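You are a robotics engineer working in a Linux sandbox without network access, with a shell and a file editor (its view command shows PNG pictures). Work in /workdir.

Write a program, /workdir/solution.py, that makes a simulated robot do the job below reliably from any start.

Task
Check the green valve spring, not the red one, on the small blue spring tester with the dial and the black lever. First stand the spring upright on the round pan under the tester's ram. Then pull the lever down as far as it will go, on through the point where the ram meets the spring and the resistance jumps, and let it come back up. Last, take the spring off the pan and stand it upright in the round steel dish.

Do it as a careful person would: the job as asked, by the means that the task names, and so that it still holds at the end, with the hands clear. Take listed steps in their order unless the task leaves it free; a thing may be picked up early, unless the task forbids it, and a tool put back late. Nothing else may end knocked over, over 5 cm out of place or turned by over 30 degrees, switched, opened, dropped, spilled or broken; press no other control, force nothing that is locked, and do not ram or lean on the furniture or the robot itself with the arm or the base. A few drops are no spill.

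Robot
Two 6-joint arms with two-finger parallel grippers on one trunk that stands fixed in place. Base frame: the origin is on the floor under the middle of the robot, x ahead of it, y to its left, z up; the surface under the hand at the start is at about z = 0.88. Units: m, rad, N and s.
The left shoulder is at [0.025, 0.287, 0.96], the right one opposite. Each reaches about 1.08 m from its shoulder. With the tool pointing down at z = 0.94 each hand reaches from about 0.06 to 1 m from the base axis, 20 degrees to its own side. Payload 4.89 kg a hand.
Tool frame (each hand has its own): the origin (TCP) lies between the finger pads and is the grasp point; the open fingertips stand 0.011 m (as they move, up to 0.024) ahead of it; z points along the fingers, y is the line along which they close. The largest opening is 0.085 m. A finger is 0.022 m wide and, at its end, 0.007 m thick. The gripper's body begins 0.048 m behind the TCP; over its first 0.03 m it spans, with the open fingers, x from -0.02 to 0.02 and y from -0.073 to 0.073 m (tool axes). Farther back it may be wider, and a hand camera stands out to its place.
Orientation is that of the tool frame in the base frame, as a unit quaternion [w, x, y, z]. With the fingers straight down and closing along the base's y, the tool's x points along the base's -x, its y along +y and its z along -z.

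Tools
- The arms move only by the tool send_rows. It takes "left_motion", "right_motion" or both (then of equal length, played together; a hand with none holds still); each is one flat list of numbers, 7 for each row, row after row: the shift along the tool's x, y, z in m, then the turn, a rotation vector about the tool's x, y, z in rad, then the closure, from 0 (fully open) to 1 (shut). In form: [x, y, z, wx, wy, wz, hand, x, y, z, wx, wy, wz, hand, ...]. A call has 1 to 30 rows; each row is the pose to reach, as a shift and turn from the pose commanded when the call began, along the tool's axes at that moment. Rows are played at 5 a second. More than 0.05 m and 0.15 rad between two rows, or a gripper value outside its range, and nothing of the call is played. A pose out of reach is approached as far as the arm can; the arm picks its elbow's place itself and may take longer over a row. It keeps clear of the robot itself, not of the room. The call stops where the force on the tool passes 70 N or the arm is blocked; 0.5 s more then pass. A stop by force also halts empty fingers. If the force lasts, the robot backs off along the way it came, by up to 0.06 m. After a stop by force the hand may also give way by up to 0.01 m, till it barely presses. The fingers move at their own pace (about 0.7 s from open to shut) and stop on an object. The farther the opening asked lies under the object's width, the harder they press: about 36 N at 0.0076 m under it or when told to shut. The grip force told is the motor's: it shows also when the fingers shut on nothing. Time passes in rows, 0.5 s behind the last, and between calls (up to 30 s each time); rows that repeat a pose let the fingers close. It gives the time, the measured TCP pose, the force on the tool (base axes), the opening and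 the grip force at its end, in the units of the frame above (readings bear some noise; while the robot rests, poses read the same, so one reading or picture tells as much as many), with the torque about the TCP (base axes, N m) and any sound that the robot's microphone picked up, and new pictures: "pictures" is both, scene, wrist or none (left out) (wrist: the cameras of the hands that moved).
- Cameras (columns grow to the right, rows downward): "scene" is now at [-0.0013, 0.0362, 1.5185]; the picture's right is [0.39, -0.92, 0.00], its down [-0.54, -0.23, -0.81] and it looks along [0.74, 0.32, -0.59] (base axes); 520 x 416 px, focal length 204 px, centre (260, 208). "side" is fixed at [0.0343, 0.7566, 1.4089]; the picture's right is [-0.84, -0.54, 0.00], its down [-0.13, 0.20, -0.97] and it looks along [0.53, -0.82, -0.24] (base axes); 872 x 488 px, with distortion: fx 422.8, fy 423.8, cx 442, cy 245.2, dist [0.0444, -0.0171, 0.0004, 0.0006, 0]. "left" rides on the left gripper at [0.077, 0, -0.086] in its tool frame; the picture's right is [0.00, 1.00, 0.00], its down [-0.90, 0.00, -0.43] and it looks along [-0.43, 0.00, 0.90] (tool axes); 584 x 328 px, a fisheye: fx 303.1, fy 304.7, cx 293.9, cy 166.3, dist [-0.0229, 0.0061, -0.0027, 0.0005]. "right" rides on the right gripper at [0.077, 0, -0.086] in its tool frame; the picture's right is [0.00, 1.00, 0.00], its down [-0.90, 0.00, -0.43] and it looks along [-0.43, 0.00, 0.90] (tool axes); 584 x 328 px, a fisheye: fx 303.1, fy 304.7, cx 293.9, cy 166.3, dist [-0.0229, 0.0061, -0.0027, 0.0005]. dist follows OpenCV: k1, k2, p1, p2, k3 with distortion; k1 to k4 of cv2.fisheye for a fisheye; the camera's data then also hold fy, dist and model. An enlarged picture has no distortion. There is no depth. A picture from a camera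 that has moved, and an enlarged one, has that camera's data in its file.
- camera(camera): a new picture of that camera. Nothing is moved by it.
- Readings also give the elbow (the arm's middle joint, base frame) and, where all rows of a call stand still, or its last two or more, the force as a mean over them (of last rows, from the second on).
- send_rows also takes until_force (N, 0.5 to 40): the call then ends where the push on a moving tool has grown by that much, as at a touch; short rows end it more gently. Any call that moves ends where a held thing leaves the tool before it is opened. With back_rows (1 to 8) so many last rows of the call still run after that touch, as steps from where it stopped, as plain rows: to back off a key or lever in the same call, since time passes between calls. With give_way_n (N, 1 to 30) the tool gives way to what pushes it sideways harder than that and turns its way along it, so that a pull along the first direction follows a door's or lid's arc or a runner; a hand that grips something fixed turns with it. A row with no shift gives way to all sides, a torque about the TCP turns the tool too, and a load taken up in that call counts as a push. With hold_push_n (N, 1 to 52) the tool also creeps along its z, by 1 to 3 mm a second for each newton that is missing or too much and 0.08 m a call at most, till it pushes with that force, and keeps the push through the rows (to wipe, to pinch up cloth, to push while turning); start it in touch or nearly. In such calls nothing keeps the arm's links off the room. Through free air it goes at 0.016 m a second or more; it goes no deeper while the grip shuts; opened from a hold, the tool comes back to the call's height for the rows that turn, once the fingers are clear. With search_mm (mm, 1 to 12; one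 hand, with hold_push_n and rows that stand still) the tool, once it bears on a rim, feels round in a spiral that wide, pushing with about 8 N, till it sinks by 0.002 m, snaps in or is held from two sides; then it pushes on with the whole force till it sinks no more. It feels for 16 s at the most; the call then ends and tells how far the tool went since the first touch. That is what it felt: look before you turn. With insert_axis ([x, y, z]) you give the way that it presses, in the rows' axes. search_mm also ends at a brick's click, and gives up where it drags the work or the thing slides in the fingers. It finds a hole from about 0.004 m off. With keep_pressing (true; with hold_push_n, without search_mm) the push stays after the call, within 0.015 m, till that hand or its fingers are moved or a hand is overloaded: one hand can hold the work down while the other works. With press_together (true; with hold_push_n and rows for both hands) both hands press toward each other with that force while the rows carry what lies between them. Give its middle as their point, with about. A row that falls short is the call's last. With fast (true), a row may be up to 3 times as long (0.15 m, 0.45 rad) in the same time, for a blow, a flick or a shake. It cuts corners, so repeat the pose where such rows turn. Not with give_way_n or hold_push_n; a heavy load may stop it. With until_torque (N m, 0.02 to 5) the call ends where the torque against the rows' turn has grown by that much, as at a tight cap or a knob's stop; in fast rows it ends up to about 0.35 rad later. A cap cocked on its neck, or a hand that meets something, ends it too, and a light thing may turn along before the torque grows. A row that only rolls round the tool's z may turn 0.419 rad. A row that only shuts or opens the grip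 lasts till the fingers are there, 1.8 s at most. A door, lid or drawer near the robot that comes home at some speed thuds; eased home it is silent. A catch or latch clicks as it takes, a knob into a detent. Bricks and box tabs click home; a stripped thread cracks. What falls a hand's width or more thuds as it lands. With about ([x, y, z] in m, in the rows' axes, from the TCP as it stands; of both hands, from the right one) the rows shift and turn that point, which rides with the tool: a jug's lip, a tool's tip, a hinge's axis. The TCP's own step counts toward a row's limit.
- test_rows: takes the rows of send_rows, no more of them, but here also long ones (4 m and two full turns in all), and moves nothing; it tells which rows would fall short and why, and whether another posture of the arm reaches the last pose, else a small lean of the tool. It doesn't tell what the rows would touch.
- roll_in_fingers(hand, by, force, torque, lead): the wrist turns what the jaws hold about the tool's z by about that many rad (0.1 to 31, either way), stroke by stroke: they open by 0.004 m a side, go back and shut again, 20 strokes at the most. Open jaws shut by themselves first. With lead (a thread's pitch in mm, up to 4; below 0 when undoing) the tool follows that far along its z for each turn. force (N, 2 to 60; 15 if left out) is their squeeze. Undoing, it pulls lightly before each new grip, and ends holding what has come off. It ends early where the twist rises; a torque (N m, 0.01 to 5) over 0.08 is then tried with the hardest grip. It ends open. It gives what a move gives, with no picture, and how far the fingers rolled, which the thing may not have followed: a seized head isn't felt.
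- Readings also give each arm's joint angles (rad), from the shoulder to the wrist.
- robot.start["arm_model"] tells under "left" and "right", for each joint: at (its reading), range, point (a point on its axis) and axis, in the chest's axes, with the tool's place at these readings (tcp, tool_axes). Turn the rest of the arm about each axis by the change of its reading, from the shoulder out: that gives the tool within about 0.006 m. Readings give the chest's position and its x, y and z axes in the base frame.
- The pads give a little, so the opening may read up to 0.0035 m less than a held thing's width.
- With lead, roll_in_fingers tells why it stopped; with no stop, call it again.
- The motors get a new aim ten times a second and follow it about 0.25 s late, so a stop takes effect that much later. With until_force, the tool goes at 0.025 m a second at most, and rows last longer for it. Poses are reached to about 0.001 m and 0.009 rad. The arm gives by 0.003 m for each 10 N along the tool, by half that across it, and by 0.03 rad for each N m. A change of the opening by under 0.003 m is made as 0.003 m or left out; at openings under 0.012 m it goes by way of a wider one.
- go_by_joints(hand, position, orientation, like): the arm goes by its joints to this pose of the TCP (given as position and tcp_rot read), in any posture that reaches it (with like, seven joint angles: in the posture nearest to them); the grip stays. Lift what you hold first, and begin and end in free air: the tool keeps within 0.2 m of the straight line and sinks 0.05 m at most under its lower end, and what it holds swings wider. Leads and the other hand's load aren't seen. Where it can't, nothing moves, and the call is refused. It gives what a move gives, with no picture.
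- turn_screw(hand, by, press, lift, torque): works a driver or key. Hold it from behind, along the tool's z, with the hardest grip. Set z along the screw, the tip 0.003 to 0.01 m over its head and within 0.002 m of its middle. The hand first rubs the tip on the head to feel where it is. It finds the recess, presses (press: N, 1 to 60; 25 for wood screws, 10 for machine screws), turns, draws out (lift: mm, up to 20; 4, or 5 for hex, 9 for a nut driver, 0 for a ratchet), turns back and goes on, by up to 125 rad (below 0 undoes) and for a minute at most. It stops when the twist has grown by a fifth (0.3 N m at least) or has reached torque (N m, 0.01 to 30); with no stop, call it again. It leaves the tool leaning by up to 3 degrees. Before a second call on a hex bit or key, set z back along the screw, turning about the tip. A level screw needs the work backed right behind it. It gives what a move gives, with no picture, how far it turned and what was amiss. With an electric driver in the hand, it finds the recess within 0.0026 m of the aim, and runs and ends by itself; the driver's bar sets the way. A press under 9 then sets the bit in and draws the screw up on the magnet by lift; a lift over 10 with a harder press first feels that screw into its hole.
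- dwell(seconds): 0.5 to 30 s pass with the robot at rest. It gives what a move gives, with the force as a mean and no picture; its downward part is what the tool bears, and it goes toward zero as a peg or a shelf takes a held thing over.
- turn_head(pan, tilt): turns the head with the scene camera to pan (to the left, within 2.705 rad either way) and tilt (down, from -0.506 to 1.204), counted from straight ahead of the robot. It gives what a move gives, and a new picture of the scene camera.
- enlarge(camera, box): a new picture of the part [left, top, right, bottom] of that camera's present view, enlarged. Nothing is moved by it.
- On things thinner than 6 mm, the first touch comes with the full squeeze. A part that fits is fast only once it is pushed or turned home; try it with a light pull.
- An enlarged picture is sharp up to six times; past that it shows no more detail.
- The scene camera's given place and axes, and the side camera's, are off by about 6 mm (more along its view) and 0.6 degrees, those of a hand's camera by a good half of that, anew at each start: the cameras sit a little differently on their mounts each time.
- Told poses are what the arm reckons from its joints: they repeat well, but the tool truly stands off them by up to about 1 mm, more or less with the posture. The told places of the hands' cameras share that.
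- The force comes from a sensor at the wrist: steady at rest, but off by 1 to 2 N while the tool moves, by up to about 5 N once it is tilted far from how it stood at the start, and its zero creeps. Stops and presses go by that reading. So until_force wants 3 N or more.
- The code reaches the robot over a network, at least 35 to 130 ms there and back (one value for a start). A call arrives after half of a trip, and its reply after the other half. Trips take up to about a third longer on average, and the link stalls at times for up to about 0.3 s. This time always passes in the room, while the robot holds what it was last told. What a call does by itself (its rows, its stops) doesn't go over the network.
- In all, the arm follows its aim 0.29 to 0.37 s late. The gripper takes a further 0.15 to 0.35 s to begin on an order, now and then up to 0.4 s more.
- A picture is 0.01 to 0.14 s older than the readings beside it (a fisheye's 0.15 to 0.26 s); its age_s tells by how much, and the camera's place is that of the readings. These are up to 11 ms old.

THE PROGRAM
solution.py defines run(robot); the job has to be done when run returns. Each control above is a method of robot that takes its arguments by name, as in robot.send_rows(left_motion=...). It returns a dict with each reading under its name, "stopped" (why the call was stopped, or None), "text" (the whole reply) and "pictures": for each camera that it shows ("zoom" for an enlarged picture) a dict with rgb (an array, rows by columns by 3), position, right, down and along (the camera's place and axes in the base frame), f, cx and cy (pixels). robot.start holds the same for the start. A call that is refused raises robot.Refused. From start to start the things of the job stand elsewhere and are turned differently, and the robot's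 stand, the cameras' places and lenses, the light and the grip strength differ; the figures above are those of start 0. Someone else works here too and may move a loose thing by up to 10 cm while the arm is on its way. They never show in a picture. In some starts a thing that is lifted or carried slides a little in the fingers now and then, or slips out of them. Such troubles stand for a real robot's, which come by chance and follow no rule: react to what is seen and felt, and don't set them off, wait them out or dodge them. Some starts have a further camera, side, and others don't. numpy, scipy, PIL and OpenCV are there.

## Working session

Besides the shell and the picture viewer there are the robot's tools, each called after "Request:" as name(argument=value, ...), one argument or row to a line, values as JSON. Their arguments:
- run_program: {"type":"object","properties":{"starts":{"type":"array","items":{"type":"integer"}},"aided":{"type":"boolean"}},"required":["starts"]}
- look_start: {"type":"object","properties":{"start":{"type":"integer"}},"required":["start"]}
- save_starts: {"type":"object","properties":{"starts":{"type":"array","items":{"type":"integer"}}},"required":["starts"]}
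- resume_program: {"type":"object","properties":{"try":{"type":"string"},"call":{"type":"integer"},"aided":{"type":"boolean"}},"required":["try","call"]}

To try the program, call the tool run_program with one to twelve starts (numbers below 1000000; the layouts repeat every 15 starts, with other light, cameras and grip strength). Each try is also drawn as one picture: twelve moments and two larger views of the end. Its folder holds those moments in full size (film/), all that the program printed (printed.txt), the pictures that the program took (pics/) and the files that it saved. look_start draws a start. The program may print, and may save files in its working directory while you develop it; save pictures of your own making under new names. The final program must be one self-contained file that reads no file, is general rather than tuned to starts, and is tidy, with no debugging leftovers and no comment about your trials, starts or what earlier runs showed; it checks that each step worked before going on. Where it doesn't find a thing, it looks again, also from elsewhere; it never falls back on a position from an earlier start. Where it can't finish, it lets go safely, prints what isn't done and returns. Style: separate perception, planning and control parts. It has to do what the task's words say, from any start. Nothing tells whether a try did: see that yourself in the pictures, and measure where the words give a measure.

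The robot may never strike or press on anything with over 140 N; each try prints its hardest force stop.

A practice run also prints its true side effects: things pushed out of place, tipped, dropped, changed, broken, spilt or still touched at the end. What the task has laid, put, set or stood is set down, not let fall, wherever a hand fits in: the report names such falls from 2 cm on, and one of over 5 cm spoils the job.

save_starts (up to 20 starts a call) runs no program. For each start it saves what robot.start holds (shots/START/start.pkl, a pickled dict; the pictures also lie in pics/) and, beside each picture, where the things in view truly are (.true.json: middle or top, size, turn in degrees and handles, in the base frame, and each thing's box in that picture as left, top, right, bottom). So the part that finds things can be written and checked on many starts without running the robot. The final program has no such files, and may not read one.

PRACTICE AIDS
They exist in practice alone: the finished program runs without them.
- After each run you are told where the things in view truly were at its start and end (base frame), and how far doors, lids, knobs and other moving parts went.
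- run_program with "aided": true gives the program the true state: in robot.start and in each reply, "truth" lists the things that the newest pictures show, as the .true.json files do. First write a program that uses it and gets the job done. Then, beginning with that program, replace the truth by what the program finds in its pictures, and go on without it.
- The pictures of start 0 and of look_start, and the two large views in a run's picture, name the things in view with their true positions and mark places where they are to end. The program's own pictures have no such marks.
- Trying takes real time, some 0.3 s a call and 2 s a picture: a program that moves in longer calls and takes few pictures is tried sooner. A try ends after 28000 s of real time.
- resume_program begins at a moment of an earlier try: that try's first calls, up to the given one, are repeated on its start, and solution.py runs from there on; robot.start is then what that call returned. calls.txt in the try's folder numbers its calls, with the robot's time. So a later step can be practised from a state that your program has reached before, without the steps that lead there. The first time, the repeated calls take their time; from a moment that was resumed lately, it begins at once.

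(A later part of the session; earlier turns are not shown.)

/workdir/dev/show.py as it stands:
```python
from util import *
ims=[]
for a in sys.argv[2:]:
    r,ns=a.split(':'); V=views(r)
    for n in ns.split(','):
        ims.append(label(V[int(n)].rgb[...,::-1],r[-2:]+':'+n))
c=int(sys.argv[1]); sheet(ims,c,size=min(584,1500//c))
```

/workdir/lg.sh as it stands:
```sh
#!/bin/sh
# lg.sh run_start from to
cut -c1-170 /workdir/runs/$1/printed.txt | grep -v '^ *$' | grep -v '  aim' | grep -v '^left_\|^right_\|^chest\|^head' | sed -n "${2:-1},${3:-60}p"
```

```bash
cd /workdir; ./lg.sh 016_start11 1 400 | grep -v 'travel' | sed -e 's/array//g; s/stopped in row [0-9]* //; s/; the comm.*//; s/ true \[\]//; s/R \[[^]]*\]/R/; s/D \[[^]]*\]/D/' | grep -v '^Setback\|move miss' | sed -n 9,135p | cut -c1-135
```

```text
[ 22  20.9]  see#17 right G (([0.629, 0.057, 0.899]), 1) R D
[ 22  20.9]  see#21 right G (([0.628, 0.057, 0.899]), 1) R D
[ 22  20.9] survey True right tester [ 0.7554 -0.0499  0.8821] yaw 0.11 mount [ 0.0033  0.0002  0.0033 -0.0006 -0.0035 -0.0014]
[ 22  20.9] transfer 0.9s ('at [0.624 0.052 0.908] z [ 0.59  0.71 -0.39] y [ 0.77 -0.64  0.  ] open 56 worth 10.1 q5 -1.0', True)
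[ 25  34.8]  see#25 right G (([0.629, 0.056, 0.899]), 1) R - D -
[ 27  38.2]  see#27 right G (([0.678, 0.13 , 0.899]), 1) R D
[ 28  41.7] transfer 1.7s ('at [0.676 0.131 0.916] z [ 0.4  -0.14 -0.91] y [-0.34 -0.94  0.  ] open 56 worth 4.3 q5 1.9', False)
[ 33  57.1]  see#33 right G - R - D -
[ 33  57.1] by outline True
[ 35  60.2]  see#35 right G - R - D -
[ 35  60.2] by outline True
[ 38  64.3]  see#38 right G (([0.677, 0.13 , 0.899]), 1) R - D -
[ 39  67.5] clasp True 0.0344 33.0 F [0.2 0.4 0.1]
[ 41  68.4] STOP (right hand): the held thing left the tool
[ 44  74.9]  see#44 right G - R - D -
[ 45  74.9]  see#45 right G - R D -
[ 46  74.9]  see#46 scene G (([0.661, 0.14 , 0.899]), 1) R D
[ 46  74.9] transfer 0.8s None
A place to look from was left out: a move was refused: it found no way there; nothing moved
[ 66 109.8] pads [-1.2459  0.2365  2.5502] 0.93
[ 66 109.8]  see#58 scene G - R D
[ 66 109.8]  see#62 scene G - R D
[ 66 109.8]  see#66 scene G - R D
[ 66 109.8]  see#57 left G (([0.661, 0.14 , 0.898]), 1) R D -
[ 66 109.8]  see#61 left G (([0.662, 0.14 , 0.898]), 1) R D
[ 66 109.8]  see#65 left G - R - D -
[ 66 109.8] survey True left tester [ 0.7551 -0.0496  0.8814] yaw -0.02 mount [-0.0014  0.0002  0.0024 -0.0012 -0.0041 -0.0054]
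[ 67 109.8]  see#67 left G - R - D -
[ 68 109.8]  see#68 left G - R - D -
[ 69 109.8]  see#69 scene G - R D -
[ 71 119.3]  see#71 left G (([0.662, 0.141, 0.898]), 1) R D
[ 71 119.3] transfer 1.4s ('at [0.662 0.141 0.915] z [-0.  0. -1.] y [0.34 0.94 0.  ] open 56 worth 2.2 q5 1.6', False)
[ 77 136.2]  see#77 left G (([0.664, 0.14 , 0.898]), 1) R - D
[ 79 139.8]  see#79 left G (([0.664, 0.139, 0.898]), 1) R - D
[ 82 144.3]  see#82 left G (([0.665, 0.139, 0.898]), 1) R - D -
[ 83 146.6] clasp True 0.0359 32.6 F [ 0.2  0.  -0.2]
[ 86 149.8] STOP (left hand): the held thing left the tool
[ 88 153.9]  see#88 left G (([0.739, 0.087, 0.899]), 0) R - D
[ 92 166.3]  see#92 left G (([0.724, 0.081, 0.899]), 0) R - D -
[ 92 166.3] transfer 3.4s ('at [0.731 0.085 0.913] z [ 0.04 -0.17 -0.98] y [-0.97 -0.22 -0.  ] open 70 worth 6.1 q5 1.4', False)
[ 97 183.2]  see#97 left G (([0.73 , 0.081, 0.899]), 0) R - D -
[ 97 183.2] transfer 2.9s ('at [0.737 0.085 0.913] z [ 0.04 -0.17 -0.98] y [-0.98 -0.22 -0.  ] open 70 worth 14.0 q5 1.4', False)
[ 99 187.9]  see#99 left G (([0.73 , 0.081, 0.899]), 0) R - D -
[101 191.4]  see#101 left G (([0.728, 0.079, 0.899]), 0) R - D -
[104 196.4]  see#104 left G (([0.73 , 0.078, 0.899]), 0) R - D -
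[105 200.9] clasp True 0.0369 30.7 F [-0.1 -0.3  3.1]
[109 206.3]  see#109 left G - R - D -
[109 206.3] HELD NOT SEEN
[109 206.3] grip True c [ 1.7  7.2 13.3] pitch -0.0 w 0.0369
[109 206.3] unload 0.3s at [ 0.557 -0.03   0.913] z [-0. -0. -1.] y [ 0.5   0.87 -0.  ] open 70 worth 14.5 q5 1.6
[112 214.5]  see#112 left G - R D -
[112 214.5] grip False c [-20.1   7.2  34.4] pitch -180.0 w 0.0369
[112 214.5] unload 0.3s at [ 0.538 -0.019  0.934] z [-0. -0. -1.] y [ 0.5   0.87 -0.  ] open 70 worth 17.9 q5 1.6
[114 217.3]  see#114 left G - R D -
[114 217.3] grip True c [-20.    7.2  38.3] pitch 0.0 w 0.0369
[116 221.1]  see#116 left G - R D -
[116 221.1] grip True c [-19.5   7.2  36.6] pitch 0.0 w 0.0369
[119 231.0] feel False left 0.0 F [-0.2  0.  -0.9] T [ 0.01 -0.03  0.02]
[123 236.6]  see#123 left G - R D -
[123 236.6] grip True c [-20.2   7.2  35.6] pitch 0.0 w 0.0369
[123 236.6] unload 0.7s at [ 0.518 -0.019  0.935] z [-0. -0. -1.] y [ 0.5   0.87 -0.  ] open 70 worth 17.9 q5 1.6
[125 240.0]  see#125 left G - R D -
[125 240.0] grip True c [-19.5   7.2  38.2] pitch 0.0 w 0.0369
[127 243.4]  see#127 left G - R - D -
[127 243.4] grip True c [-18.7   7.2  37.1] pitch 180.0 w 0.0369
[130 252.7] feel False left 0.4 F [-0.2  0.4 -0.8] T [-0.05 -0.02  0.01]
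[134 258.4]  see#134 left G - R - D -
[134 258.4] grip True c [-18.1   7.2  36.1] pitch 0.0 w 0.0369
[134 258.4] unload 0.6s at [ 0.499 -0.02   0.936] z [-0. -0. -1.] y [ 0.5   0.87 -0.  ] open 70 worth 17.9 q5 1.6
[136 261.2]  see#136 left G - R - D -
[136 261.2] grip True c [-16.8   7.2  34.3] pitch -0.0 w 0.0369
[138 264.0]  see#138 left G - R - D -
[138 264.0] grip True c [-15.8   7.2  32.5] pitch -180.0 w 0.0369
[141 273.2] feel False left -0.5 F [-0.4 -0.1 -0.8] T [ 0.03 -0.05  0.01]
[145 278.9]  see#145 left G - R - D -
[145 278.9] grip True c [-15.1   7.2  30.9] pitch 180.0 w 0.0369
[145 278.9] unload 0.5s at [ 0.482 -0.022  0.93 ] z [-0. -0. -1.] y [ 0.5   0.87 -0.  ] open 70 worth 17.8 q5 1.6
[147 281.4]  see#147 left G - R - D -
[147 281.4] grip True c [-14.1   7.2  30.1] pitch -0.0 w 0.0369
[149 284.2]  see#149 left G - R - D -
[149 284.2] grip True c [-13.1   7.2  29.2] pitch 180.0 w 0.0369
[152 293.4] feel False left 0.5 F [ 0.  -0.2 -0.8] T [0.03 0.   0.01]
[156 299.1]  see#156 left G - R - D -
[156 299.1] grip False c [-26.8   7.2  48.7] pitch 180.0 w 0.0369
[156 299.1] unload 0.7s at [ 0.452 -0.016  0.948] z [-0. -0. -1.] y [ 0.5   0.87 -0.  ] open 70 worth 17.8 q5 1.6
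[158 302.1]  see#158 left G - R - D -
[158 302.1] grip True c [-25.7   7.2  49.4] pitch -180.0 w 0.0369
[160 305.5]  see#160 left G - R - D -
[160 305.5] grip True c [-25.5   7.2  50.4] pitch 0.0 w 0.0369
[163 314.9] feel False left 0.9 F [-0.2 -0.1 -1. ] T [ 0.02 -0.02  0.  ]
[167 320.5]  see#167 left G - R - D -
[167 320.5] grip True c [-25.7   7.2  50.4] pitch -0.0 w 0.0369
[167 320.5] unload 0.6s at [0.453 0.003 0.95 ] z [-0. -0. -1.] y [ 0.5   0.87 -0.  ] open 70 worth 17.9 q5 1.6
[169 323.4]  see#169 left G - R - D -
[169 323.4] grip True c [-25.6   7.2  51.2] pitch 180.0 w 0.0369
[171 326.4]  see#171 left G - R - D -
[171 326.4] grip False c [-37.8   7.2  62.7] pitch -180.0 w 0.0369
[172 329.2] unload 0.7s at [0.442 0.009 0.962] z [-0. -0. -1.] y [ 0.5   0.87 -0.  ] open 70 worth 17.9 q5 1.6
[174 330.9]  see#174 left G - R - D -
[174 330.9] grip False c [-28.4   7.2  54. ] pitch 180.0 w 0.0369
[174 330.9] unload 0.6s at [0.451 0.005 0.953] z [-0. -0. -1.] y [ 0.5   0.87 -0.  ] open 70 worth 17.9 q5 1.6
[176 333.4]  see#176 left G - R - D -
[176 333.4] grip True c [-27.7   7.2  53.6] pitch -180.0 w 0.0369
[178 336.7]  see#178 left G - R - D -
[178 336.7] grip False c [-39.    7.2  64.9] pitch -0.0 w 0.0369
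[179 339.2] unload 0.6s at [0.441 0.01  0.964] z [-0. -0. -1.] y [ 0.5   0.87 -0.  ] open 70 worth 17.9 q5 1.6
[181 340.9]  see#181 left G - R - D -
[181 340.9] grip True c [-39.2   7.2  64.8] pitch -180.0 w 0.0369
[183 343.9]  see#183 left G - R - D -
[183 343.9] grip True c [-39.5   7.2  64.6] pitch -0.0 w 0.0369
[186 353.2] feel False left 0.2 F [-0.1  0.2 -0.4] T [-0.03 -0.01  0.01]
[190 358.9]  see#190 left G - R - D -
[190 358.9] grip False c [-29.1   7.2  54.5] pitch -0.0 w 0.0369
[190 358.9] unload 0.6s at [0.45  0.005 0.954] z [-0. -0. -1.] y [ 0.5   0.87 -0.  ] open 70 worth 18.0 q5 1.6
[192 361.4]  see#192 left G - R - D -
[192 361.4] grip True c [-28.4   7.2  54.3] pitch -0.0 w 0.0369
[194 364.4]  see#194 left G - R - D -
[194 364.4] grip True c [-27.7   7.2  53.8] pitch 180.0 w 0.0369
[197 373.8] feel False left -0.1 F [-0.4 -0.3 -0.6] T [ 0.06 -0.06  0.02]
[201 379.5]  see#201 left G - R - D -
[201 379.5] grip True c [-27.3   7.2  53.4] pitch -0.0 w 0.0369
[201 379.5] unload 0.6s at [0.451 0.004 0.953] z [-0. -0. -1.] y [ 0.5   0.87 -0.  ] open 70 worth 18.0 q5 1.6
[203 382.2]  see#203 left G - R - D -
[203 382.2] grip False c [-39.1   7.2  64.7] pitch 180.0 w 0.0369
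[203 382.2] unload 0.6s at [0.441 0.01  0.964] z [-0. -0. -1.] y [ 0.5   0.87 -0.  ] open 70 worth 17.9 q5 1.6
[205 384.9]  see#205 left G - R - D -
[205 384.9] grip True c [-39.3   7.2  64.6] pitch 180.0 w 0.0369
```

```bash
cd /workdir/dev; python3 show.py 4 016_start11:27,38,71,82,92,104,109,112,127,156,171,205; cd ..; ./lg.sh 016_start11 1 900 | grep -v 'travel' | sed -e 's/array//g; s/stopped in row [0-9]* //; s/; the comm.*//; s/ true \[\]//; s/R \[[^]]*\]/R/; s/D \[[^]]*\]/D/' | grep -n 'feel\|STOP\|Setback' | tail -12 | cut -c1-140
```

```text
254:Setback: the spring met nothing to stand on
262:[347 656.2] feel False left -0.0 F [ 0.   0.2 -0.9] T [-0.03  0.    0.01]
263:Setback: the spring met nothing to stand on
271:[358 677.1] feel False left -0.4 F [ 0.1  0.1 -0.8] T [0. 0. 0.]
272:Setback: the spring met nothing to stand on
280:[369 697.8] feel False left -0.3 F [ 0.1  0.  -0.5] T [0.01 0.01 0.  ]
281:Setback: the spring met nothing to stand on
289:[380 718.4] feel False left -0.1 F [ 0.3  0.2 -0.6] T [-0.04  0.04  0.  ]
290:Setback: the spring met nothing to stand on
291:[381 718.4] STOP (left hand): the held thing left the tool
293:Setback on the way back: (left hand): the held thing left the tool
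294:Setback: the spring is no longer in the fingers
```

View /workdir/v/a.png

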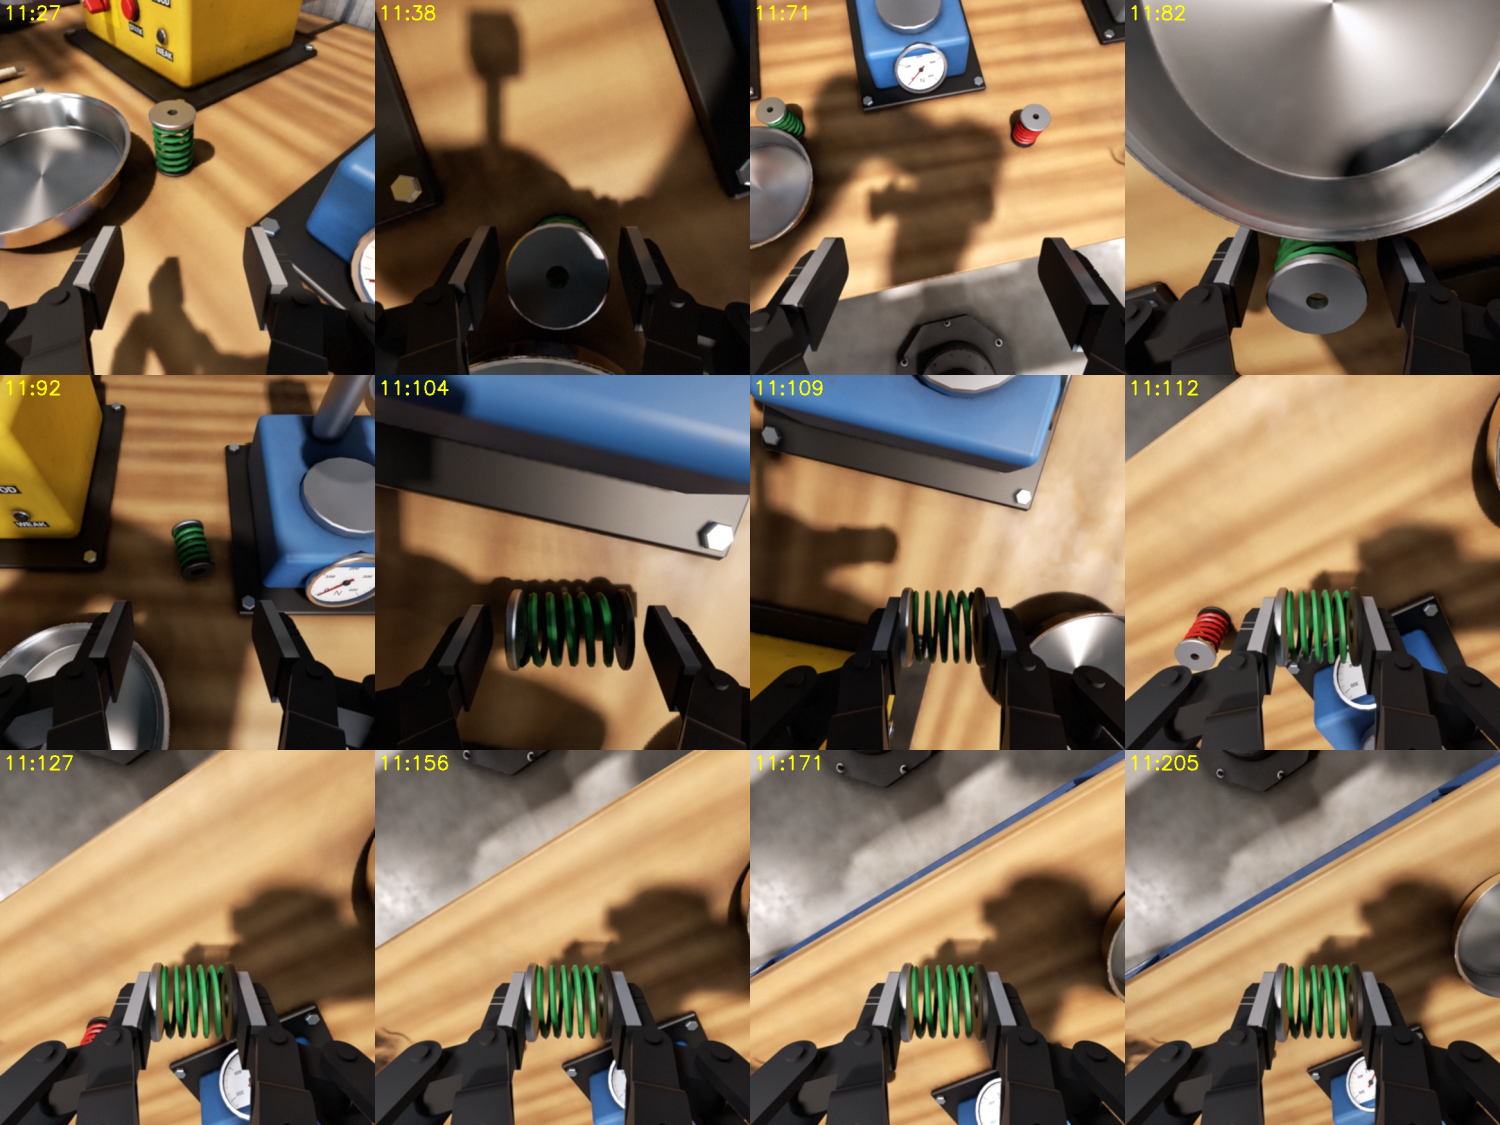

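```bash
cd /workdir; cat > lg.sh <<'E'
#!/bin/sh
# lg.sh run_start from to
f=/workdir/runs/$1/log.txt; [ -f $f ] || f=/workdir/runs/$1/printed.txt
grep -v '^ *$' $f | grep -v '  aim\|travel\|^Setback: stopped\|move miss' | grep -v '^left_\|^right_\|^chest\|^head' | sed -e 's/array//g; s/stopped in row [0-9]* //; s/; the comm.*//; s/ true \[\]//; s/ R \[[^]]*\]/ R/; s/ D \[[^]]*\]/ D/; s/ [RD] -//g; s/  */ /g; s/ see#[0-9]*//; s/(right hand): //; s/(left hand): //' | cut -c1-${4:-125} | sed -n "${2:-1},${3:-60}p"
E
./lg.sh 016_start16 30 75; echo; ./lg.sh 016_start17 11 55
```

```text
[ 87 151.8] right G (([ 0.753, -0.05 , 0.984]), 1)
[ 87 151.8] transfer 1.5s ('at [ 0.746 -0.052 0.998] z [ 0.93 0.16 -0.34] y [ 0.17 -0.98 0. ] open 56 worth 8.8 q5 -1.8', Tru
[ 90 158.8] right G (([ 0.754, -0.051, 0.984]), 1)
[ 92 163.3] right G (([ 0.754, -0.05 , 0.984]), 1)
[ 95 168.4] right G (([ 0.753, -0.05 , 0.984]), 1)
[ 96 172.2] clasp True 0.0355 31.7 F [-0.4 1.3 -0.8]
[ 99 175.4] STOP the held thing left the tool
[101 180.1] right G -
[102 180.1] right G - R D
[103 180.1] scene G - D
[105 184.8] right G (([ 0.601, -0.117, 0.9 ]), 0) R D
[107 187.3] right G (([ 0.605, -0.116, 0.9 ]), 0) R
[107 187.3] transfer 1.0s ('at [ 0.606 -0.13 0.913] z [-0.03 0.45 -0.89] y [-1. -0.06 0. ] open 56 worth 2.1 q5 1.1', True)
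[112 201.4] right G (([ 0.598, -0.111, 0.9 ]), 0) R
[112 201.4] transfer 3.2s ('at [ 0.605 -0.113 0.914] z [-0.02 0.17 -0.98] y [-0.99 -0.11 -0. ] open 70 worth 13.4 q5 1.4', Fa
[115 209.1] right G (([ 0.608, -0.117, 0.9 ]), 0)
[115 209.1] transfer 2.1s ('at [ 0.609 -0.134 0.912] z [-0.05 0.57 -0.82] y [-1. -0.09 0. ] open 56 worth 8.4 q5 1.0', True)
[118 215.8] right G (([ 0.598, -0.106, 0.9 ]), 0) D
[118 215.8] transfer 3.0s ('at [ 0.605 -0.108 0.914] z [-0.01 0.17 -0.98] y [-1. -0.04 -0. ] open 70 worth 13.3 q5 1.4', Fals
[121 223.8] right G (([ 0.607, -0.117, 0.9 ]), 0)
[121 223.8] transfer 1.7s ('at [ 0.608 -0.133 0.912] z [-0.06 0.57 -0.82] y [-0.99 -0.11 0. ] open 56 worth 8.4 q5 1.0', True
[124 229.9] right G (([ 0.597, -0.107, 0.9 ]), 0) D
[124 229.9] transfer 2.9s ('at [ 0.605 -0.108 0.914] z [-0.01 0.17 -0.98] y [-1. -0.09 -0. ] open 70 worth 13.3 q5 1.4', Fals
[127 237.6] right G (([ 0.608, -0.117, 0.9 ]), 0) D
[127 237.6] transfer 1.9s ('at [ 0.61 -0.133 0.912] z [-0.07 0.57 -0.82] y [-0.99 -0.12 0. ] open 56 worth 8.5 q5 1.0', True)
[130 244.0] right G (([ 0.601, -0.109, 0.9 ]), 0) D
[130 244.0] transfer 3.3s ('at [ 0.609 -0.11 0.914] z [-0.04 0.17 -0.98] y [-0.98 -0.21 -0. ] open 70 worth 13.3 q5 1.4', Fal
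[133 252.2] right G (([ 0.608, -0.117, 0.9 ]), 0)
[133 252.2] transfer 1.9s ('at [ 0.609 -0.133 0.912] z [-0.04 0.57 -0.82] y [-1. -0.07 0. ] open 56 worth 8.4 q5 1.0', True)
[136 258.8] right G (([ 0.595, -0.106, 0.9 ]), 0) D
[136 258.8] transfer 2.9s ('at [ 0.603 -0.108 0.914] z [-0.01 0.17 -0.98] y [-1. -0.04 -0. ] open 70 worth 13.2 q5 1.4', Fals
[139 266.9] right G (([ 0.608, -0.117, 0.9 ]), 0) D
[139 266.9] transfer 1.6s ('at [ 0.608 -0.133 0.912] z [-0.02 0.57 -0.82] y [-1. -0.03 0. ] open 56 worth 6.4 q5 1.0', True)
[142 273.2] right G (([ 0.602, -0.106, 0.9 ]), 0) D
[142 273.2] transfer 3.0s ('at [ 0.61 -0.108 0.914] z [-0.01 0.17 -0.98] y [-1. -0.06 -0. ] open 70 worth 13.2 q5 1.4', False
[145 281.1] right G (([ 0.607, -0.117, 0.9 ]), 0) D
[145 281.1] transfer 1.7s ('at [ 0.609 -0.133 0.912] z [-0.06 0.57 -0.82] y [-1. -0.1 0. ] open 56 worth 8.4 q5 1.0', True)
[148 286.8] right G (([ 0.603, -0.109, 0.9 ]), 0) D
[148 286.8] transfer 3.4s ('at [ 0.61 -0.111 0.914] z [-0.02 0.17 -0.98] y [-0.99 -0.12 -0. ] open 70 worth 13.3 q5 1.4', Fal
[151 295.3] right G (([ 0.607, -0.116, 0.9 ]), 0) D
[151 295.3] transfer 1.8s ('at [ 0.609 -0.133 0.912] z [-0.06 0.57 -0.82] y [-0.99 -0.11 0. ] open 56 worth 8.4 q5 1.0', True
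[154 301.7] right G (([ 0.597, -0.107, 0.9 ]), 0) D
[154 301.7] transfer 3.1s ('at [ 0.605 -0.109 0.914] z [-0.01 0.17 -0.98] y [-1. -0.08 -0. ] open 70 worth 13.3 q5 1.4', Fals
[157 309.8] right G (([ 0.608, -0.117, 0.9 ]), 0)
[157 309.8] transfer 1.6s ('at [ 0.61 -0.133 0.912] z [-0.07 0.57 -0.82] y [-0.99 -0.11 0. ] open 56 worth 8.5 q5 1.0', True)
[160 315.8] right G (([ 0.597, -0.107, 0.9 ]), 0) D

[ 22 20.6] survey True right tester [ 0.7554 -0.0488 0.8833] yaw -0.07 mount [ 0.0051 -0.0005 -0.0031 -0.0049 0.0007 0.0041]
[ 22 20.6] transfer 0.8s ('at [ 0.568 -0.133 0.909] z [ 0.71 0.59 -0.39] y [ 0.64 -0.77 0. ] open 56 worth 10.4 q5 -0.9', Tru
[ 25 31.4] right G (([ 0.573, -0.129, 0.9 ]), 1) R D
[ 27 34.4] right G (([ 0.573, -0.129, 0.9 ]), 1) D
[ 30 40.4] right G (([ 0.574, -0.129, 0.9 ]), 1)
[ 31 43.0] clasp True 0.0356 40.9 F [-1.8 -1.8 0.9]
[ 35 48.0] right G - R D
[ 35 48.0] grip True c [-6.7 0. 12.3] pitch 21.8 w 0.0356
[ 35 48.0] unload 0.1s at [ 0.749 -0.054 0.996] z [ 0.71 0.6 -0.37] y [ 0.64 -0.77 0. ] open 56 worth 10.0 q5 -1.0
[ 37 51.8] right G -
[ 37 51.8] grip True c [-6.4 0. 12.5] pitch 21.8 w 0.0356
[ 39 55.5] right G -
[ 39 55.5] grip False c [-21. 0. 15.7] pitch 22.4 w 0.0356
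[ 40 58.9] unload 0.2s at [ 0.55 -0.192 0.926] z [ 0.8 0.46 -0.38] y [ 0.5 -0.87 0. ] open 56 worth 16.0 q5 -0.9
[ 42 61.2] right G - R
[ 42 61.2] grip True c [-23.3 0. 18.3] pitch 20.5 w 0.0356
[ 44 64.1] right G - R
[ 44 64.1] grip True c [-23.6 0. 18.2] pitch 20.4 w 0.0356
[ 46 67.2] STOP the force on the tool changed by as much as was asked; the 
[ 47 70.0] STOP the held thing left the tool
Setback on the way back: the held thing left the tool
Setback: the spring is no longer in the fingers
[ 50 73.9] right G (([ 0.553, -0.171, 0.901]), 0) R
[ 52 77.0] right G (([ 0.551, -0.17 , 0.901]), 0) R D
[ 52 77.0] transfer 0.4s ('at [ 0.55 -0.157 0.915] z [ 0.02 -0.36 -0.93] y [1. 0.06 0. ] open 56 worth 2.6 q5 1.9', True)
[ 56 89.4] right G (([ 0.555, -0.168, 0.901]), 0) R
[ 58 92.4] right G (([ 0.555, -0.168, 0.901]), 0)
[ 61 98.2] right G (([ 0.483, -0.122, 0.9 ]), 1)
[ 64 104.2] transfer 1.1s ('at [ 0.485 -0.129 0.909] z [-0.32 0.86 -0.39] y [0.94 0.34 0. ] open 56 worth 8.9 q5 0.7', True)
[ 66 110.0] right G (([ 0.479, -0.115, 0.901]), 0) D
[ 66 110.0] transfer 0.4s ('at [ 0.488 -0.123 0.915] z [-0.27 0.23 -0.93] y [-0.65 -0.76 0. ] open 56 worth 8.8 q5 1.3', True
[ 69 121.1] right G (([ 0.466, -0.102, 0.9 ]), 1)
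[ 69 121.1] transfer 0.9s ('at [ 0.47 -0.108 0.909] z [-0.46 0.8 -0.39] y [0.87 0.5 0. ] open 56 worth 9.3 q5 0.7', True)
[ 72 131.8] right G (([ 0.48 , -0.114, 0.901]), 0)
[ 72 131.8] transfer 0.4s ('at [ 0.49 -0.123 0.915] z [-0.27 0.24 -0.93] y [-0.67 -0.75 0. ] open 56 worth 9.0 q5 1.3', True)
[ 75 142.1] right G (([ 0.469, -0.105, 0.9 ]), 1)
[ 75 142.1] transfer 1.2s ('at [ 0.473 -0.111 0.909] z [-0.46 0.8 -0.39] y [0.87 0.5 0. ] open 56 worth 9.3 q5 0.7', True)
[ 78 153.3] right G (([ 0.48 , -0.114, 0.901]), 0) D
[ 78 153.3] transfer 0.4s ('at [ 0.489 -0.123 0.915] z [-0.27 0.24 -0.93] y [-0.67 -0.75 0. ] open 56 worth 9.0 q5 1.3', True
[ 81 163.4] right G (([ 0.469, -0.105, 0.9 ]), 1)
[ 81 163.4] transfer 0.9s ('at [ 0.473 -0.111 0.909] z [-0.46 0.8 -0.39] y [0.87 0.5 0. ] open 56 worth 9.3 q5 0.7', True)
[ 84 174.4] right G (([ 0.48 , -0.114, 0.901]), 0)
[ 84 174.4] transfer 0.4s ('at [ 0.49 -0.123 0.915] z [-0.27 0.24 -0.93] y [-0.66 -0.75 0. ] open 56 worth 9.0 q5 1.3', True)
[ 87 184.5] right G (([ 0.468, -0.104, 0.9 ]), 1)
[ 87 184.5] transfer 1.0s ('at [ 0.472 -0.111 0.909] z [-0.46 0.8 -0.39] y [0.87 0.5 0. ] open 56 worth 9.3 q5 0.7', True)
```

```bash
cd /workdir && ls && wc -l src/*.py && cat src/e_control.py
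```

```text
build.sh
dbg.sh
dev
lg.sh
mont.py
pics
runs
shots
solution.py
src
start0
summ.py
v
  209 src/a_geometry.py
  110 src/b_shapes.py
  327 src/c_perception.py
  277 src/c_things.py
   46 src/c_world.py
   58 src/c_zeyes.py
  414 src/d_planning.py
  532 src/e_control.py
 1973 total
# ======================================================================================
# Control
# ======================================================================================

class Setback(Exception):
    """A step went wrong in a way that another attempt may mend."""


class Stuck(Exception):
    """The job cannot be taken any further."""


class Hand:
    """One arm with its gripper; turns poses and paths into calls of the robot."""

    def __init__(self, robot, name, readings):
        self.robot, self.name, self.readings = robot, name, readings
        chest = pose_of(readings["chest position"], np.array(readings["chest axes"]).T)
        self.arm = Arm(readings["arm_model"][name], chest)
        self.closure = 0.0
        self.clasped = FULL_OPENING  # the opening at which the fingers last closed on something

    def _reading(self, key):
        return np.array(self.readings[f"{self.name}_{key}"], float)

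    @property
    def pose(self):
        turned = Rotation.from_quat(np.roll(self._reading("tcp_rot"), -1))
        return pose_of(self._reading("position"), turned.as_matrix())

    @property
    def angles(self):
        return self._reading("joint angles")[JOINTS]

    @property
    def opening(self):
        return float(self._reading("gripper_width"))

    @property
    def force(self):
        return self._reading("ft_force")

    @property
    def torque(self):
        return self._reading("torque")

    def balls(self):
        return Balls(self.arm.balls(self.angles), self.arm.ball_radii)

    def _call(self, tool, **arguments):
        try:
            reply = tool(**arguments)
        except self.robot.Refused as refusal:
            raise Setback(f"a move was refused: {refusal}") from refusal
        self.readings.update(reply)
        return reply["stopped"]

    def step(self, steps, **options):
        """Play poses given in the tool's commanded frame; tells why that stopped, if it did."""
        shifts, spins = difference(np.eye(4), steps)
        rows = np.column_stack([shifts, spins, np.full(len(steps), self.closure)])
        return self._call(self.robot.send_rows, **{f"{self.name}_motion": rows.ravel().tolist()},
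                          **options)

    def play(self, poses, **options):
        for first in range(0, len(poses), 22):
            part = poses[first:first + 22]
            stopped = self.step(inverse(self.pose) @ part, **options)
            if stopped or not is_near(self.pose, part[-1], 0.006, 0.06):
                raise Setback(stopped or "the hand fell short of its pose")

    def move(self, goal, step=0.012, **options):
        """Go straight to a pose."""
        self.play(line(self.pose, goal, step), **options)

    def feel(self, goal, step):
        """Go straight toward a pose till something is touched; tells whether it was."""
        stopped = self.step(inverse(self.pose) @ line(self.pose, goal, step)[:30], until_force=4)
        if stopped and "force" not in stopped:
            raise Setback(stopped)
        return bool(stopped)

    def travel(self, path, gaps):
        """Follow a path of joint angles, slower where the gaps round the arm are small."""
        poses = self.arm.tool(path)
        shifts, spins = difference(np.vstack([self.pose[None], poses[:-1]]), poses)
        shares = np.maximum(np.linalg.norm(shifts, axis=1) / np.clip(0.6 * gaps, 0.012, 0.036),
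                            np.linalg.norm(spins, axis=1) / 0.11)
        rows, filled, crossing = [], 0, False
        for index, angles in enumerate(path):
            if abs(angles[4]) < WRIST_SINGULAR - 0.08:
                if not crossing and index:
                    self.play(np.array(rows + [poses[index - 1]]))
                rows, filled, crossing = [], 0, True
            elif crossing:
                self._by_joints(poses[index], angles)
                crossing = False
            else:
                filled += shares[index]
                if index + 1 == len(path) or filled + shares[index + 1] > 1:
                    rows, filled = rows + [poses[index]], 0
        self.play(np.array(rows))
        if np.abs(self.angles - path[-1]).max() > 0.15:
            raise Setback("the arm did not take the planned posture")

    def retrace(self, path):
        """Go a short way back along a path on which the arm was stopped."""
        misses = effort(self.angles, path)
        behind = path[:misses.argmin()][::-1][:10]
        if misses.min() < 0.3 and np.all(np.abs(behind[:, 4]) > WRIST_SINGULAR):
            self.play(self.arm.tool(behind))

    def _by_joints(self, pose, angles):
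        quaternion = np.roll(Rotation.from_matrix(pose[:3, :3]).as_quat(), 1)
        stopped = self._call(self.robot.go_by_joints, hand=self.name, position=pose[:3, 3].tolist(),
                             orientation=quaternion.tolist(), like=np.insert(angles, 2, 0).tolist())
        if stopped:
            raise Setback(stopped)

    def set_opening(self, opening):
        closure = float(np.clip(1 - opening / FULL_OPENING, 0, 1))
        if closure != self.closure:
            self.closure = closure
            self.step(np.tile(np.eye(4), (3, 1, 1)))

    def clasp(self, width):
        """Shut the fingers; tells whether they hold a thing of about that width."""
        self.set_opening(0)
        self.clasped = self.opening
        return 0.6 * width < self.opening < width + 0.006

    def still_holds(self):
        return self.closure == 1 and self.opening > self.clasped - 0.004


# Places to look from: the target in the tester's frame, heading, pitch and distance.
SURVEY_STATIONS = (((-0.03, 0, 0.25), 0, 22, 0.37), ((-0.03, 0, 0.08), -35, 45, 0.38),
                   ((-0.1, 0, 0), 0, 75, 0.44), ((-0.03, 0, 0.08), 35, 45, 0.38))
SEARCH_STATIONS = (*(((x, y, 0), 0, 72, 0.36) for x in (-0.2, 0.0) for y in (0.0, -0.25, 0.25)),
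                   *SURVEY_STATIONS)


class Job:
    """Each step looks, plans, acts and checks, and starts over after a setback."""

    def __init__(self, robot):
        readings = dict(robot.start)
        self.hands = [Hand(robot, name, readings) for name in ("left", "right")]
        self.eyes = Eyes(robot)
        self.world = None
        self.held = None  # the spring's pose in the tool frame while it is held
        self.way = None  # the way that the hand last took to a grip
        self.failed = {hand.name: [] for hand in self.hands}  # postures where a way went wrong
        self.way_out = []  # poses that lead from close quarters back into free air
        self.views = []  # all that the tester and the cameras' mounts are fitted to
        self.sightings = []

    @property
    def hand(self):
        return self.hands[0]

    def planner(self):
        return Planner(self.world, self.hand.arm, self.hand.angles, self.hands[1].balls(), self.held,
                       self.failed[self.hand.name])

    def travel(self, *goals):
        """Take the working arm to the first of the joint goals that it can get to."""
        routes = (self.planner().travel(goal, self.hand.opening) for goal in goals)
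        path, gaps = next(filter(None, routes), (None, None))
        if path is None:
            raise Setback("no free path was found")
        try:
            self.hand.travel(path, gaps)
        except Setback:
            self.hand.retrace(path)
            raise

    def go_to_station(self, target, *wish):
        self.travel(*self.planner().viewpoints(apply(self.world.tester, [target])[0], *wish))

    @contextmanager
    def noting_failure(self):
        """If the present way goes wrong, later plans keep away from its posture."""
        try:
            yield
        except Setback:
            if self.held is None or self.hand.still_holds():
                flip = self.hand.arm.flip_of(self.way.angles)
                self.failed[self.hand.name].append(self.hand.arm.solve(self.way.poses[-1], flip))
            raise

    def go_to_hover(self, way):
        self.way = way
        if self.held is None:
            self.hand.set_opening(way.opening)
        with self.noting_failure():
            self.travel(way.angles)

    def enter(self, poses):
        """Go warily through close quarters, keeping note of the way back."""
        with self.noting_failure():
            for pose in poses:
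                self.way_out.append(self.hand.pose)
                self.hand.move(pose, until_force=9)

    def back_out(self):
        while self.way_out:
            self.hand.move(self.way_out.pop(), step=0.008)

    def attempt(self, step, tries):
        """Repeat a step till it reports success."""
        for _ in range(tries):
            try:
                if step():
                    return
            except Setback as setback:
                print("Setback:", setback)
                self.recover()
        raise Stuck("too many setbacks")

    def recover(self):
        try:
            if self.hand.closure == 1 and (self.held is None or not self.hand.still_holds()):
                self.let_go()
            self.back_out()
        except Setback as setback:
            print("Setback on the way back:", setback)
        self.way_out.clear()

    # ---- Getting to know the bench ----------------------------------------------------

    def begin(self):
        found = self.eyes.search_tester()
        if found is None:
            raise Stuck("the spring tester was not found")
        tester, closer = found
        self.world, self.views = World(tester), [closer]
        self.take_in([self.eyes.overview(tester)])
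        self.hands.sort(key=lambda hand: -np.linalg.norm(hand.arm.points[0] - tester[:3, 3]))
        self.change_hands()
        self.locate_dish()

    def change_hands(self):
        """Park the working arm and go on with the other, whose camera is calibrated first."""
        self.attempt(self.park, 3)
        self.hands.reverse()
        if all(view.camera != self.hand.name for view in self.views):
            self.attempt(self.survey, 3)

    def park(self):
        self.travel(PARKED, PARKED + [0.3, -0.2, 0.2, 0, 0, 0.3])
        return True

    def survey(self):
        self.hand.set_opening(FULL_OPENING)
        closer, wide = [], []
        for station in SURVEY_STATIONS:
            try:
                self.go_to_station(*station)
            except Setback as setback:
                print("A place to look from was left out:", setback)
                continue
            closer.append(self.eyes.from_hand(self.hand))
            wide += [self.eyes.from_hand(self.hand, wide=True), self.eyes.whole_scene()]
        if len(closer) < 2:
            return False
        mount, pad_quality = fit_hand_mount(closer)
        mounts = {**self.eyes.mounts, self.hand.name: mount}
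        for view in closer:
            view.remount(mount)
        reaches = [0.025, 0.018, 0.012, 0.008, 0.005, 0.003, 0.002, 0.0015]
        tester, quality = fit_tester(self.views + closer, self.world.tester, reaches, mounts)
        if min(quality, pad_quality) < 0.45:
            return False
        self.world.tester, self.eyes.mounts = tester, mounts
        self.views += closer
        self.take_in(wide)
        return True

    def take_in(self, views):
        """Add wide views to the picture of the bench."""
        for view in views + [view for view, _ in self.sightings]:
            view.remount(self.eyes.mounts[view.camera])
        for view in sorted(views, key=lambda view: view.camera != "scene"):
            self.world.update(view, self.held is not None)
        self.sightings += [(view, self.world.clouds()) for view in views]
        self.world.clutter = Clutter(self.world.tester, self.sightings)

    def look(self, wide=False):
        """Update the world from the hand's camera; tells whether the green spring shows."""
        return self.world.update(self.eyes.from_hand(self.hand, wide), self.held is not None)

    def search(self, found):
        """Look from one place after another till found(view) holds."""
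        def shows():
            return (found(self.eyes.from_hand(self.hand))
                    or found(self.eyes.from_hand(self.hand, wide=True))
                    or found(self.eyes.overview(self.world.tester)))

        if shows():
            return True
        for station in SEARCH_STATIONS:
            try:
                self.go_to_station(*station)
            except Setback:
                continue
            if shows():
                return True
        return False

    def locate_spring(self):
        self.world.green = None
        if not self.search(self.world.update):
            raise Stuck("the green spring was not found")
        if not is_upright(self.world.green):
            middle = spring_middle(inverse(self.world.tester) @ self.world.green)
            with suppress(Setback):
                self.go_to_station(middle, 0, 62, 0.28)
                self.look()

    def locate_dish(self):
        def shows_dish(view):
            self.world.update(view, self.held is not None)
            return self.world.dish is not None

        if self.world.dish is None and not self.search(shows_dish):
            raise Stuck("the dish was not found")

    # ---- Moving the spring ------------------------------------------------------------

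    def bring_spring(self, goals, arrived):
        """Stand the spring at one of goals(world), till arrived(world) is seen to hold."""
        def step():
            if self.held is not None:
                self.put_down(goals)
            if self.world.green is None:
                self.locate_spring()
            if arrived(self.world):
                return True
            transfer = self.planner().next_transfer(goals(self.world))
            if transfer is None:
                self.change_hands()
                self.world.green = None
            elif self.pick_up(transfer):
                self.put_down(goals if transfer.direct else lambda world: transfer.goals)
            return False

        self.attempt(step, 30)

    def spring_stays(self):
        """Look again; tells whether the spring is still where it was thought to be."""
        before, view = self.world.green, self.eyes.from_hand(self.hand)
        if not self.world.update(view) and is_in_sight(view, before, self.world.supports()):
            self.world.green = find_spring_by_outline(view, before)
            return self.world.green is not None
        return is_same_stance(self.world.green, before, 0.005)

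    def pick_up(self, transfer):
        """Take the spring, unless it turns out to be elsewhere than planned."""
        planned = self.world.green
        self.go_to_hover(transfer.pick)
        hover, corner, final = transfer.pick.poses
        for legs in ([], [halfway(hover, corner)], [corner, final]):
            correction = spring_middle(self.world.green) - spring_middle(planned)
            self.enter([shifted(pose, correction) for pose in legs])
            if not self.spring_stays():
                self.back_out()
                return False
        held, self.world.green = between_fingers(inverse(self.hand.pose) @ self.world.green), None
        if not self.hand.clasp(grip_width(held)):
            raise Setback("the fingers did not close on the spring")
        self.held = held
        self.back_out()
        return True

    def grip_stays(self):
        """Look again; tells whether the held spring and the dish are as they were."""
        held, dish = self.held, self.world.dish
        view = self.eyes.from_hand(self.hand)
        if not self.hand.still_holds():
            raise Setback("the spring is no longer in the fingers")
        self.world.update(view, holding=True)
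        seen = find_held_spring(view, held)
        self.held = held if seen is None else seen
        return is_near(held, self.held, 0.004, 0.07) and np.linalg.norm(self.world.dish - dish) < 0.005

    def put_down(self, goals):
        """Set the held spring down at one of goals(world) or, failing that, on the bench."""
        self.grip_stays()
        for patience in reversed(range(5)):
            way = self.planner().way_to_unload(goals(self.world))
            if way is None:
                raise Setback("there is no way to set the spring down")
            hover, corner, final = way.poses
            self.go_to_hover(way)
            if patience and not self.grip_stays():
                continue
            self.enter([halfway(hover, corner)])
            if not patience or self.grip_stays():
                break
            self.back_out()
        self.enter([corner, shifted(final, LIFT * Z)] if corner[2, 3] > final[2, 3] + 0.01 else [corner])
        if not self.hand.feel(shifted(final, -0.012 * Z), step=0.0012):
            raise Setback("the spring met nothing to stand on")
        self.let_go()

    def let_go(self):
        self.held = None
        self.hand.set_opening(self.way.opening)
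        self.back_out()

    # ---- The lever --------------------------------------------------------------------

    def test_spring(self):
        """Press the spring on the pan; tells whether it stayed there and the lever is back up."""
        self.bring_spring(pan_goals, is_on_pan)
        way = self.planner().way_to_lever()
        if way is None:
            self.change_hands()
            return False
        self.go_to_hover(way)
        self.enter(way.poses[-1:])
        if not self.hand.clasp(HANDLE_WIDTH):
            raise Setback("the fingers did not close on the lever's handle")
        stroke = LeverStroke(self.hand, self.world.tester, self.world.lever)
        self.world.green = None
        try:
            stroke.down()
        finally:
            stroke.up()
        released_at = stroke.angle
        self.let_go()
        angle = self.locate_lever(released_at)
        self.world.lever = angle if angle > 6 * DEG else 0.0
        self.locate_spring()
        return self.world.lever == 0 and is_on_pan(self.world)

    def locate_lever(self, released_at):
        """The lever's angle as seen or, if the ram shows from nowhere, as last felt."""
        for station in SURVEY_STATIONS:
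            with suppress(Setback):
                self.go_to_station(*station)
                angle = find_lever(self.eyes.from_hand(self.hand), self.world.tester)
                if angle is not None:
                    return angle
        return released_at

    # ---- Giving up --------------------------------------------------------------------

    def make_safe(self):
        """Set down what is held, as well as can be, and take the hand away."""
        def unload():
            if self.held is not None:
                self.put_down(lambda world: np.empty((0, 4, 4)))
            return True

        def lower():
            if self.held is not None and self.hand.feel(shifted(self.hand.pose, -0.09 * Z), step=0.003):
                self.way_out.append(shifted(self.hand.pose, 0.08 * Z))
                self.let_go()
            return self.held is None

        for step, tries in ((unload, 2), (lower, 8), (self.park, 2)):
            with suppress(Stuck):
                self.attempt(step, tries)


class LeverStroke:
    """Takes a gripped lever down to its stop and back along its arc."""

    def __init__(self, hand, tester, angle):
        self.hand, self.tester, self.aim = hand, tester, angle
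        self.grip = inverse(tester @ lever_swing(angle)) @ hand.pose
        self.rest_force = hand.force

    def _spoke(self, tool):
        return apply(inverse(self.tester), [tool[:3, 3]])[0] - PIVOT

    @property
    def angle(self):
        return angle_about(-Y, self.grip[:3, 3] - PIVOT, self._spoke(self.hand.pose))

    @property
    def load(self):
        """The force on the hand along the lever, against the pull, and along the pivot."""
        axes = self.tester[:3, :3] @ turn(-Y, self.angle)
        return (self.hand.force - self.rest_force) @ axes @ np.column_stack(
            [LEVER_REST, np.cross(Y, LEVER_REST), Y])

    def turn_to(self, aim):
        aims = np.linspace(self.aim, aim, int(abs(aim - self.aim) / (2 * DEG)) + 2)[1:]
        steps = inverse(lever_swing(self.aim) @ self.grip) @ lever_swing(aims) @ self.grip
        stopped = self.hand.step(np.vstack([steps, steps[-1:], steps[-1:]]))
        self.aim = self.angle if stopped else aim
        if stopped:
            raise Setback(stopped)

    def down(self):
        """Pull on through the spring's resistance till the lever stands against its stop."""
        while self.angle < LEVER_TRAVEL - 3.5 * DEG:
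            if self.load[1] > 52 or self.aim > self.angle + 10 * DEG:
                raise Setback("the lever is blocked short of its stop")
            stride = 8 if self.aim < 36 * DEG else 3 if self.aim < 69 * DEG else 1.5
            self.turn_to(self.aim + stride * DEG)
        at_stop = min(self.load[1] + 13, 60)
        while self.load[1] < at_stop:
            if self.angle > LEVER_TRAVEL + 6 * DEG:
                raise Setback("the lever's stop was not felt")
            self.turn_to(self.aim + 1 * DEG)

    def up(self):
        """Guide the lever back till it is all but home."""
        while self.aim > 1.1 * DEG and self.load[1] > -12:
            self.turn_to(max(self.aim - (20 if self.aim > 25 * DEG else 8) * DEG, 1 * DEG))


def run(robot):
    job = Job(robot)
    steps = [("find the tester and the dish", job.begin),
             ("stand the green spring on the pan", lambda: job.bring_spring(pan_goals, is_on_pan)),
             ("pull the lever and let it come back up", lambda: job.attempt(job.test_spring, 4)),
             ("stand the spring in the dish", lambda: job.bring_spring(dish_goals, is_in_dish)),
             ("take the hand away", lambda: job.attempt(job.park, 3))]
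    for index, (_, step) in enumerate(steps):
        try:
            step()
        except (Stuck, robot.Refused) as reason:
            if job.world is not None and job.world.clutter is not None:
                job.make_safe()
            print(f"Stopped: {reason}. Not done:", "; ".join(name for name, _ in steps[index:]))
            return
    print("Done: the spring was tested and stands in the dish.")
```

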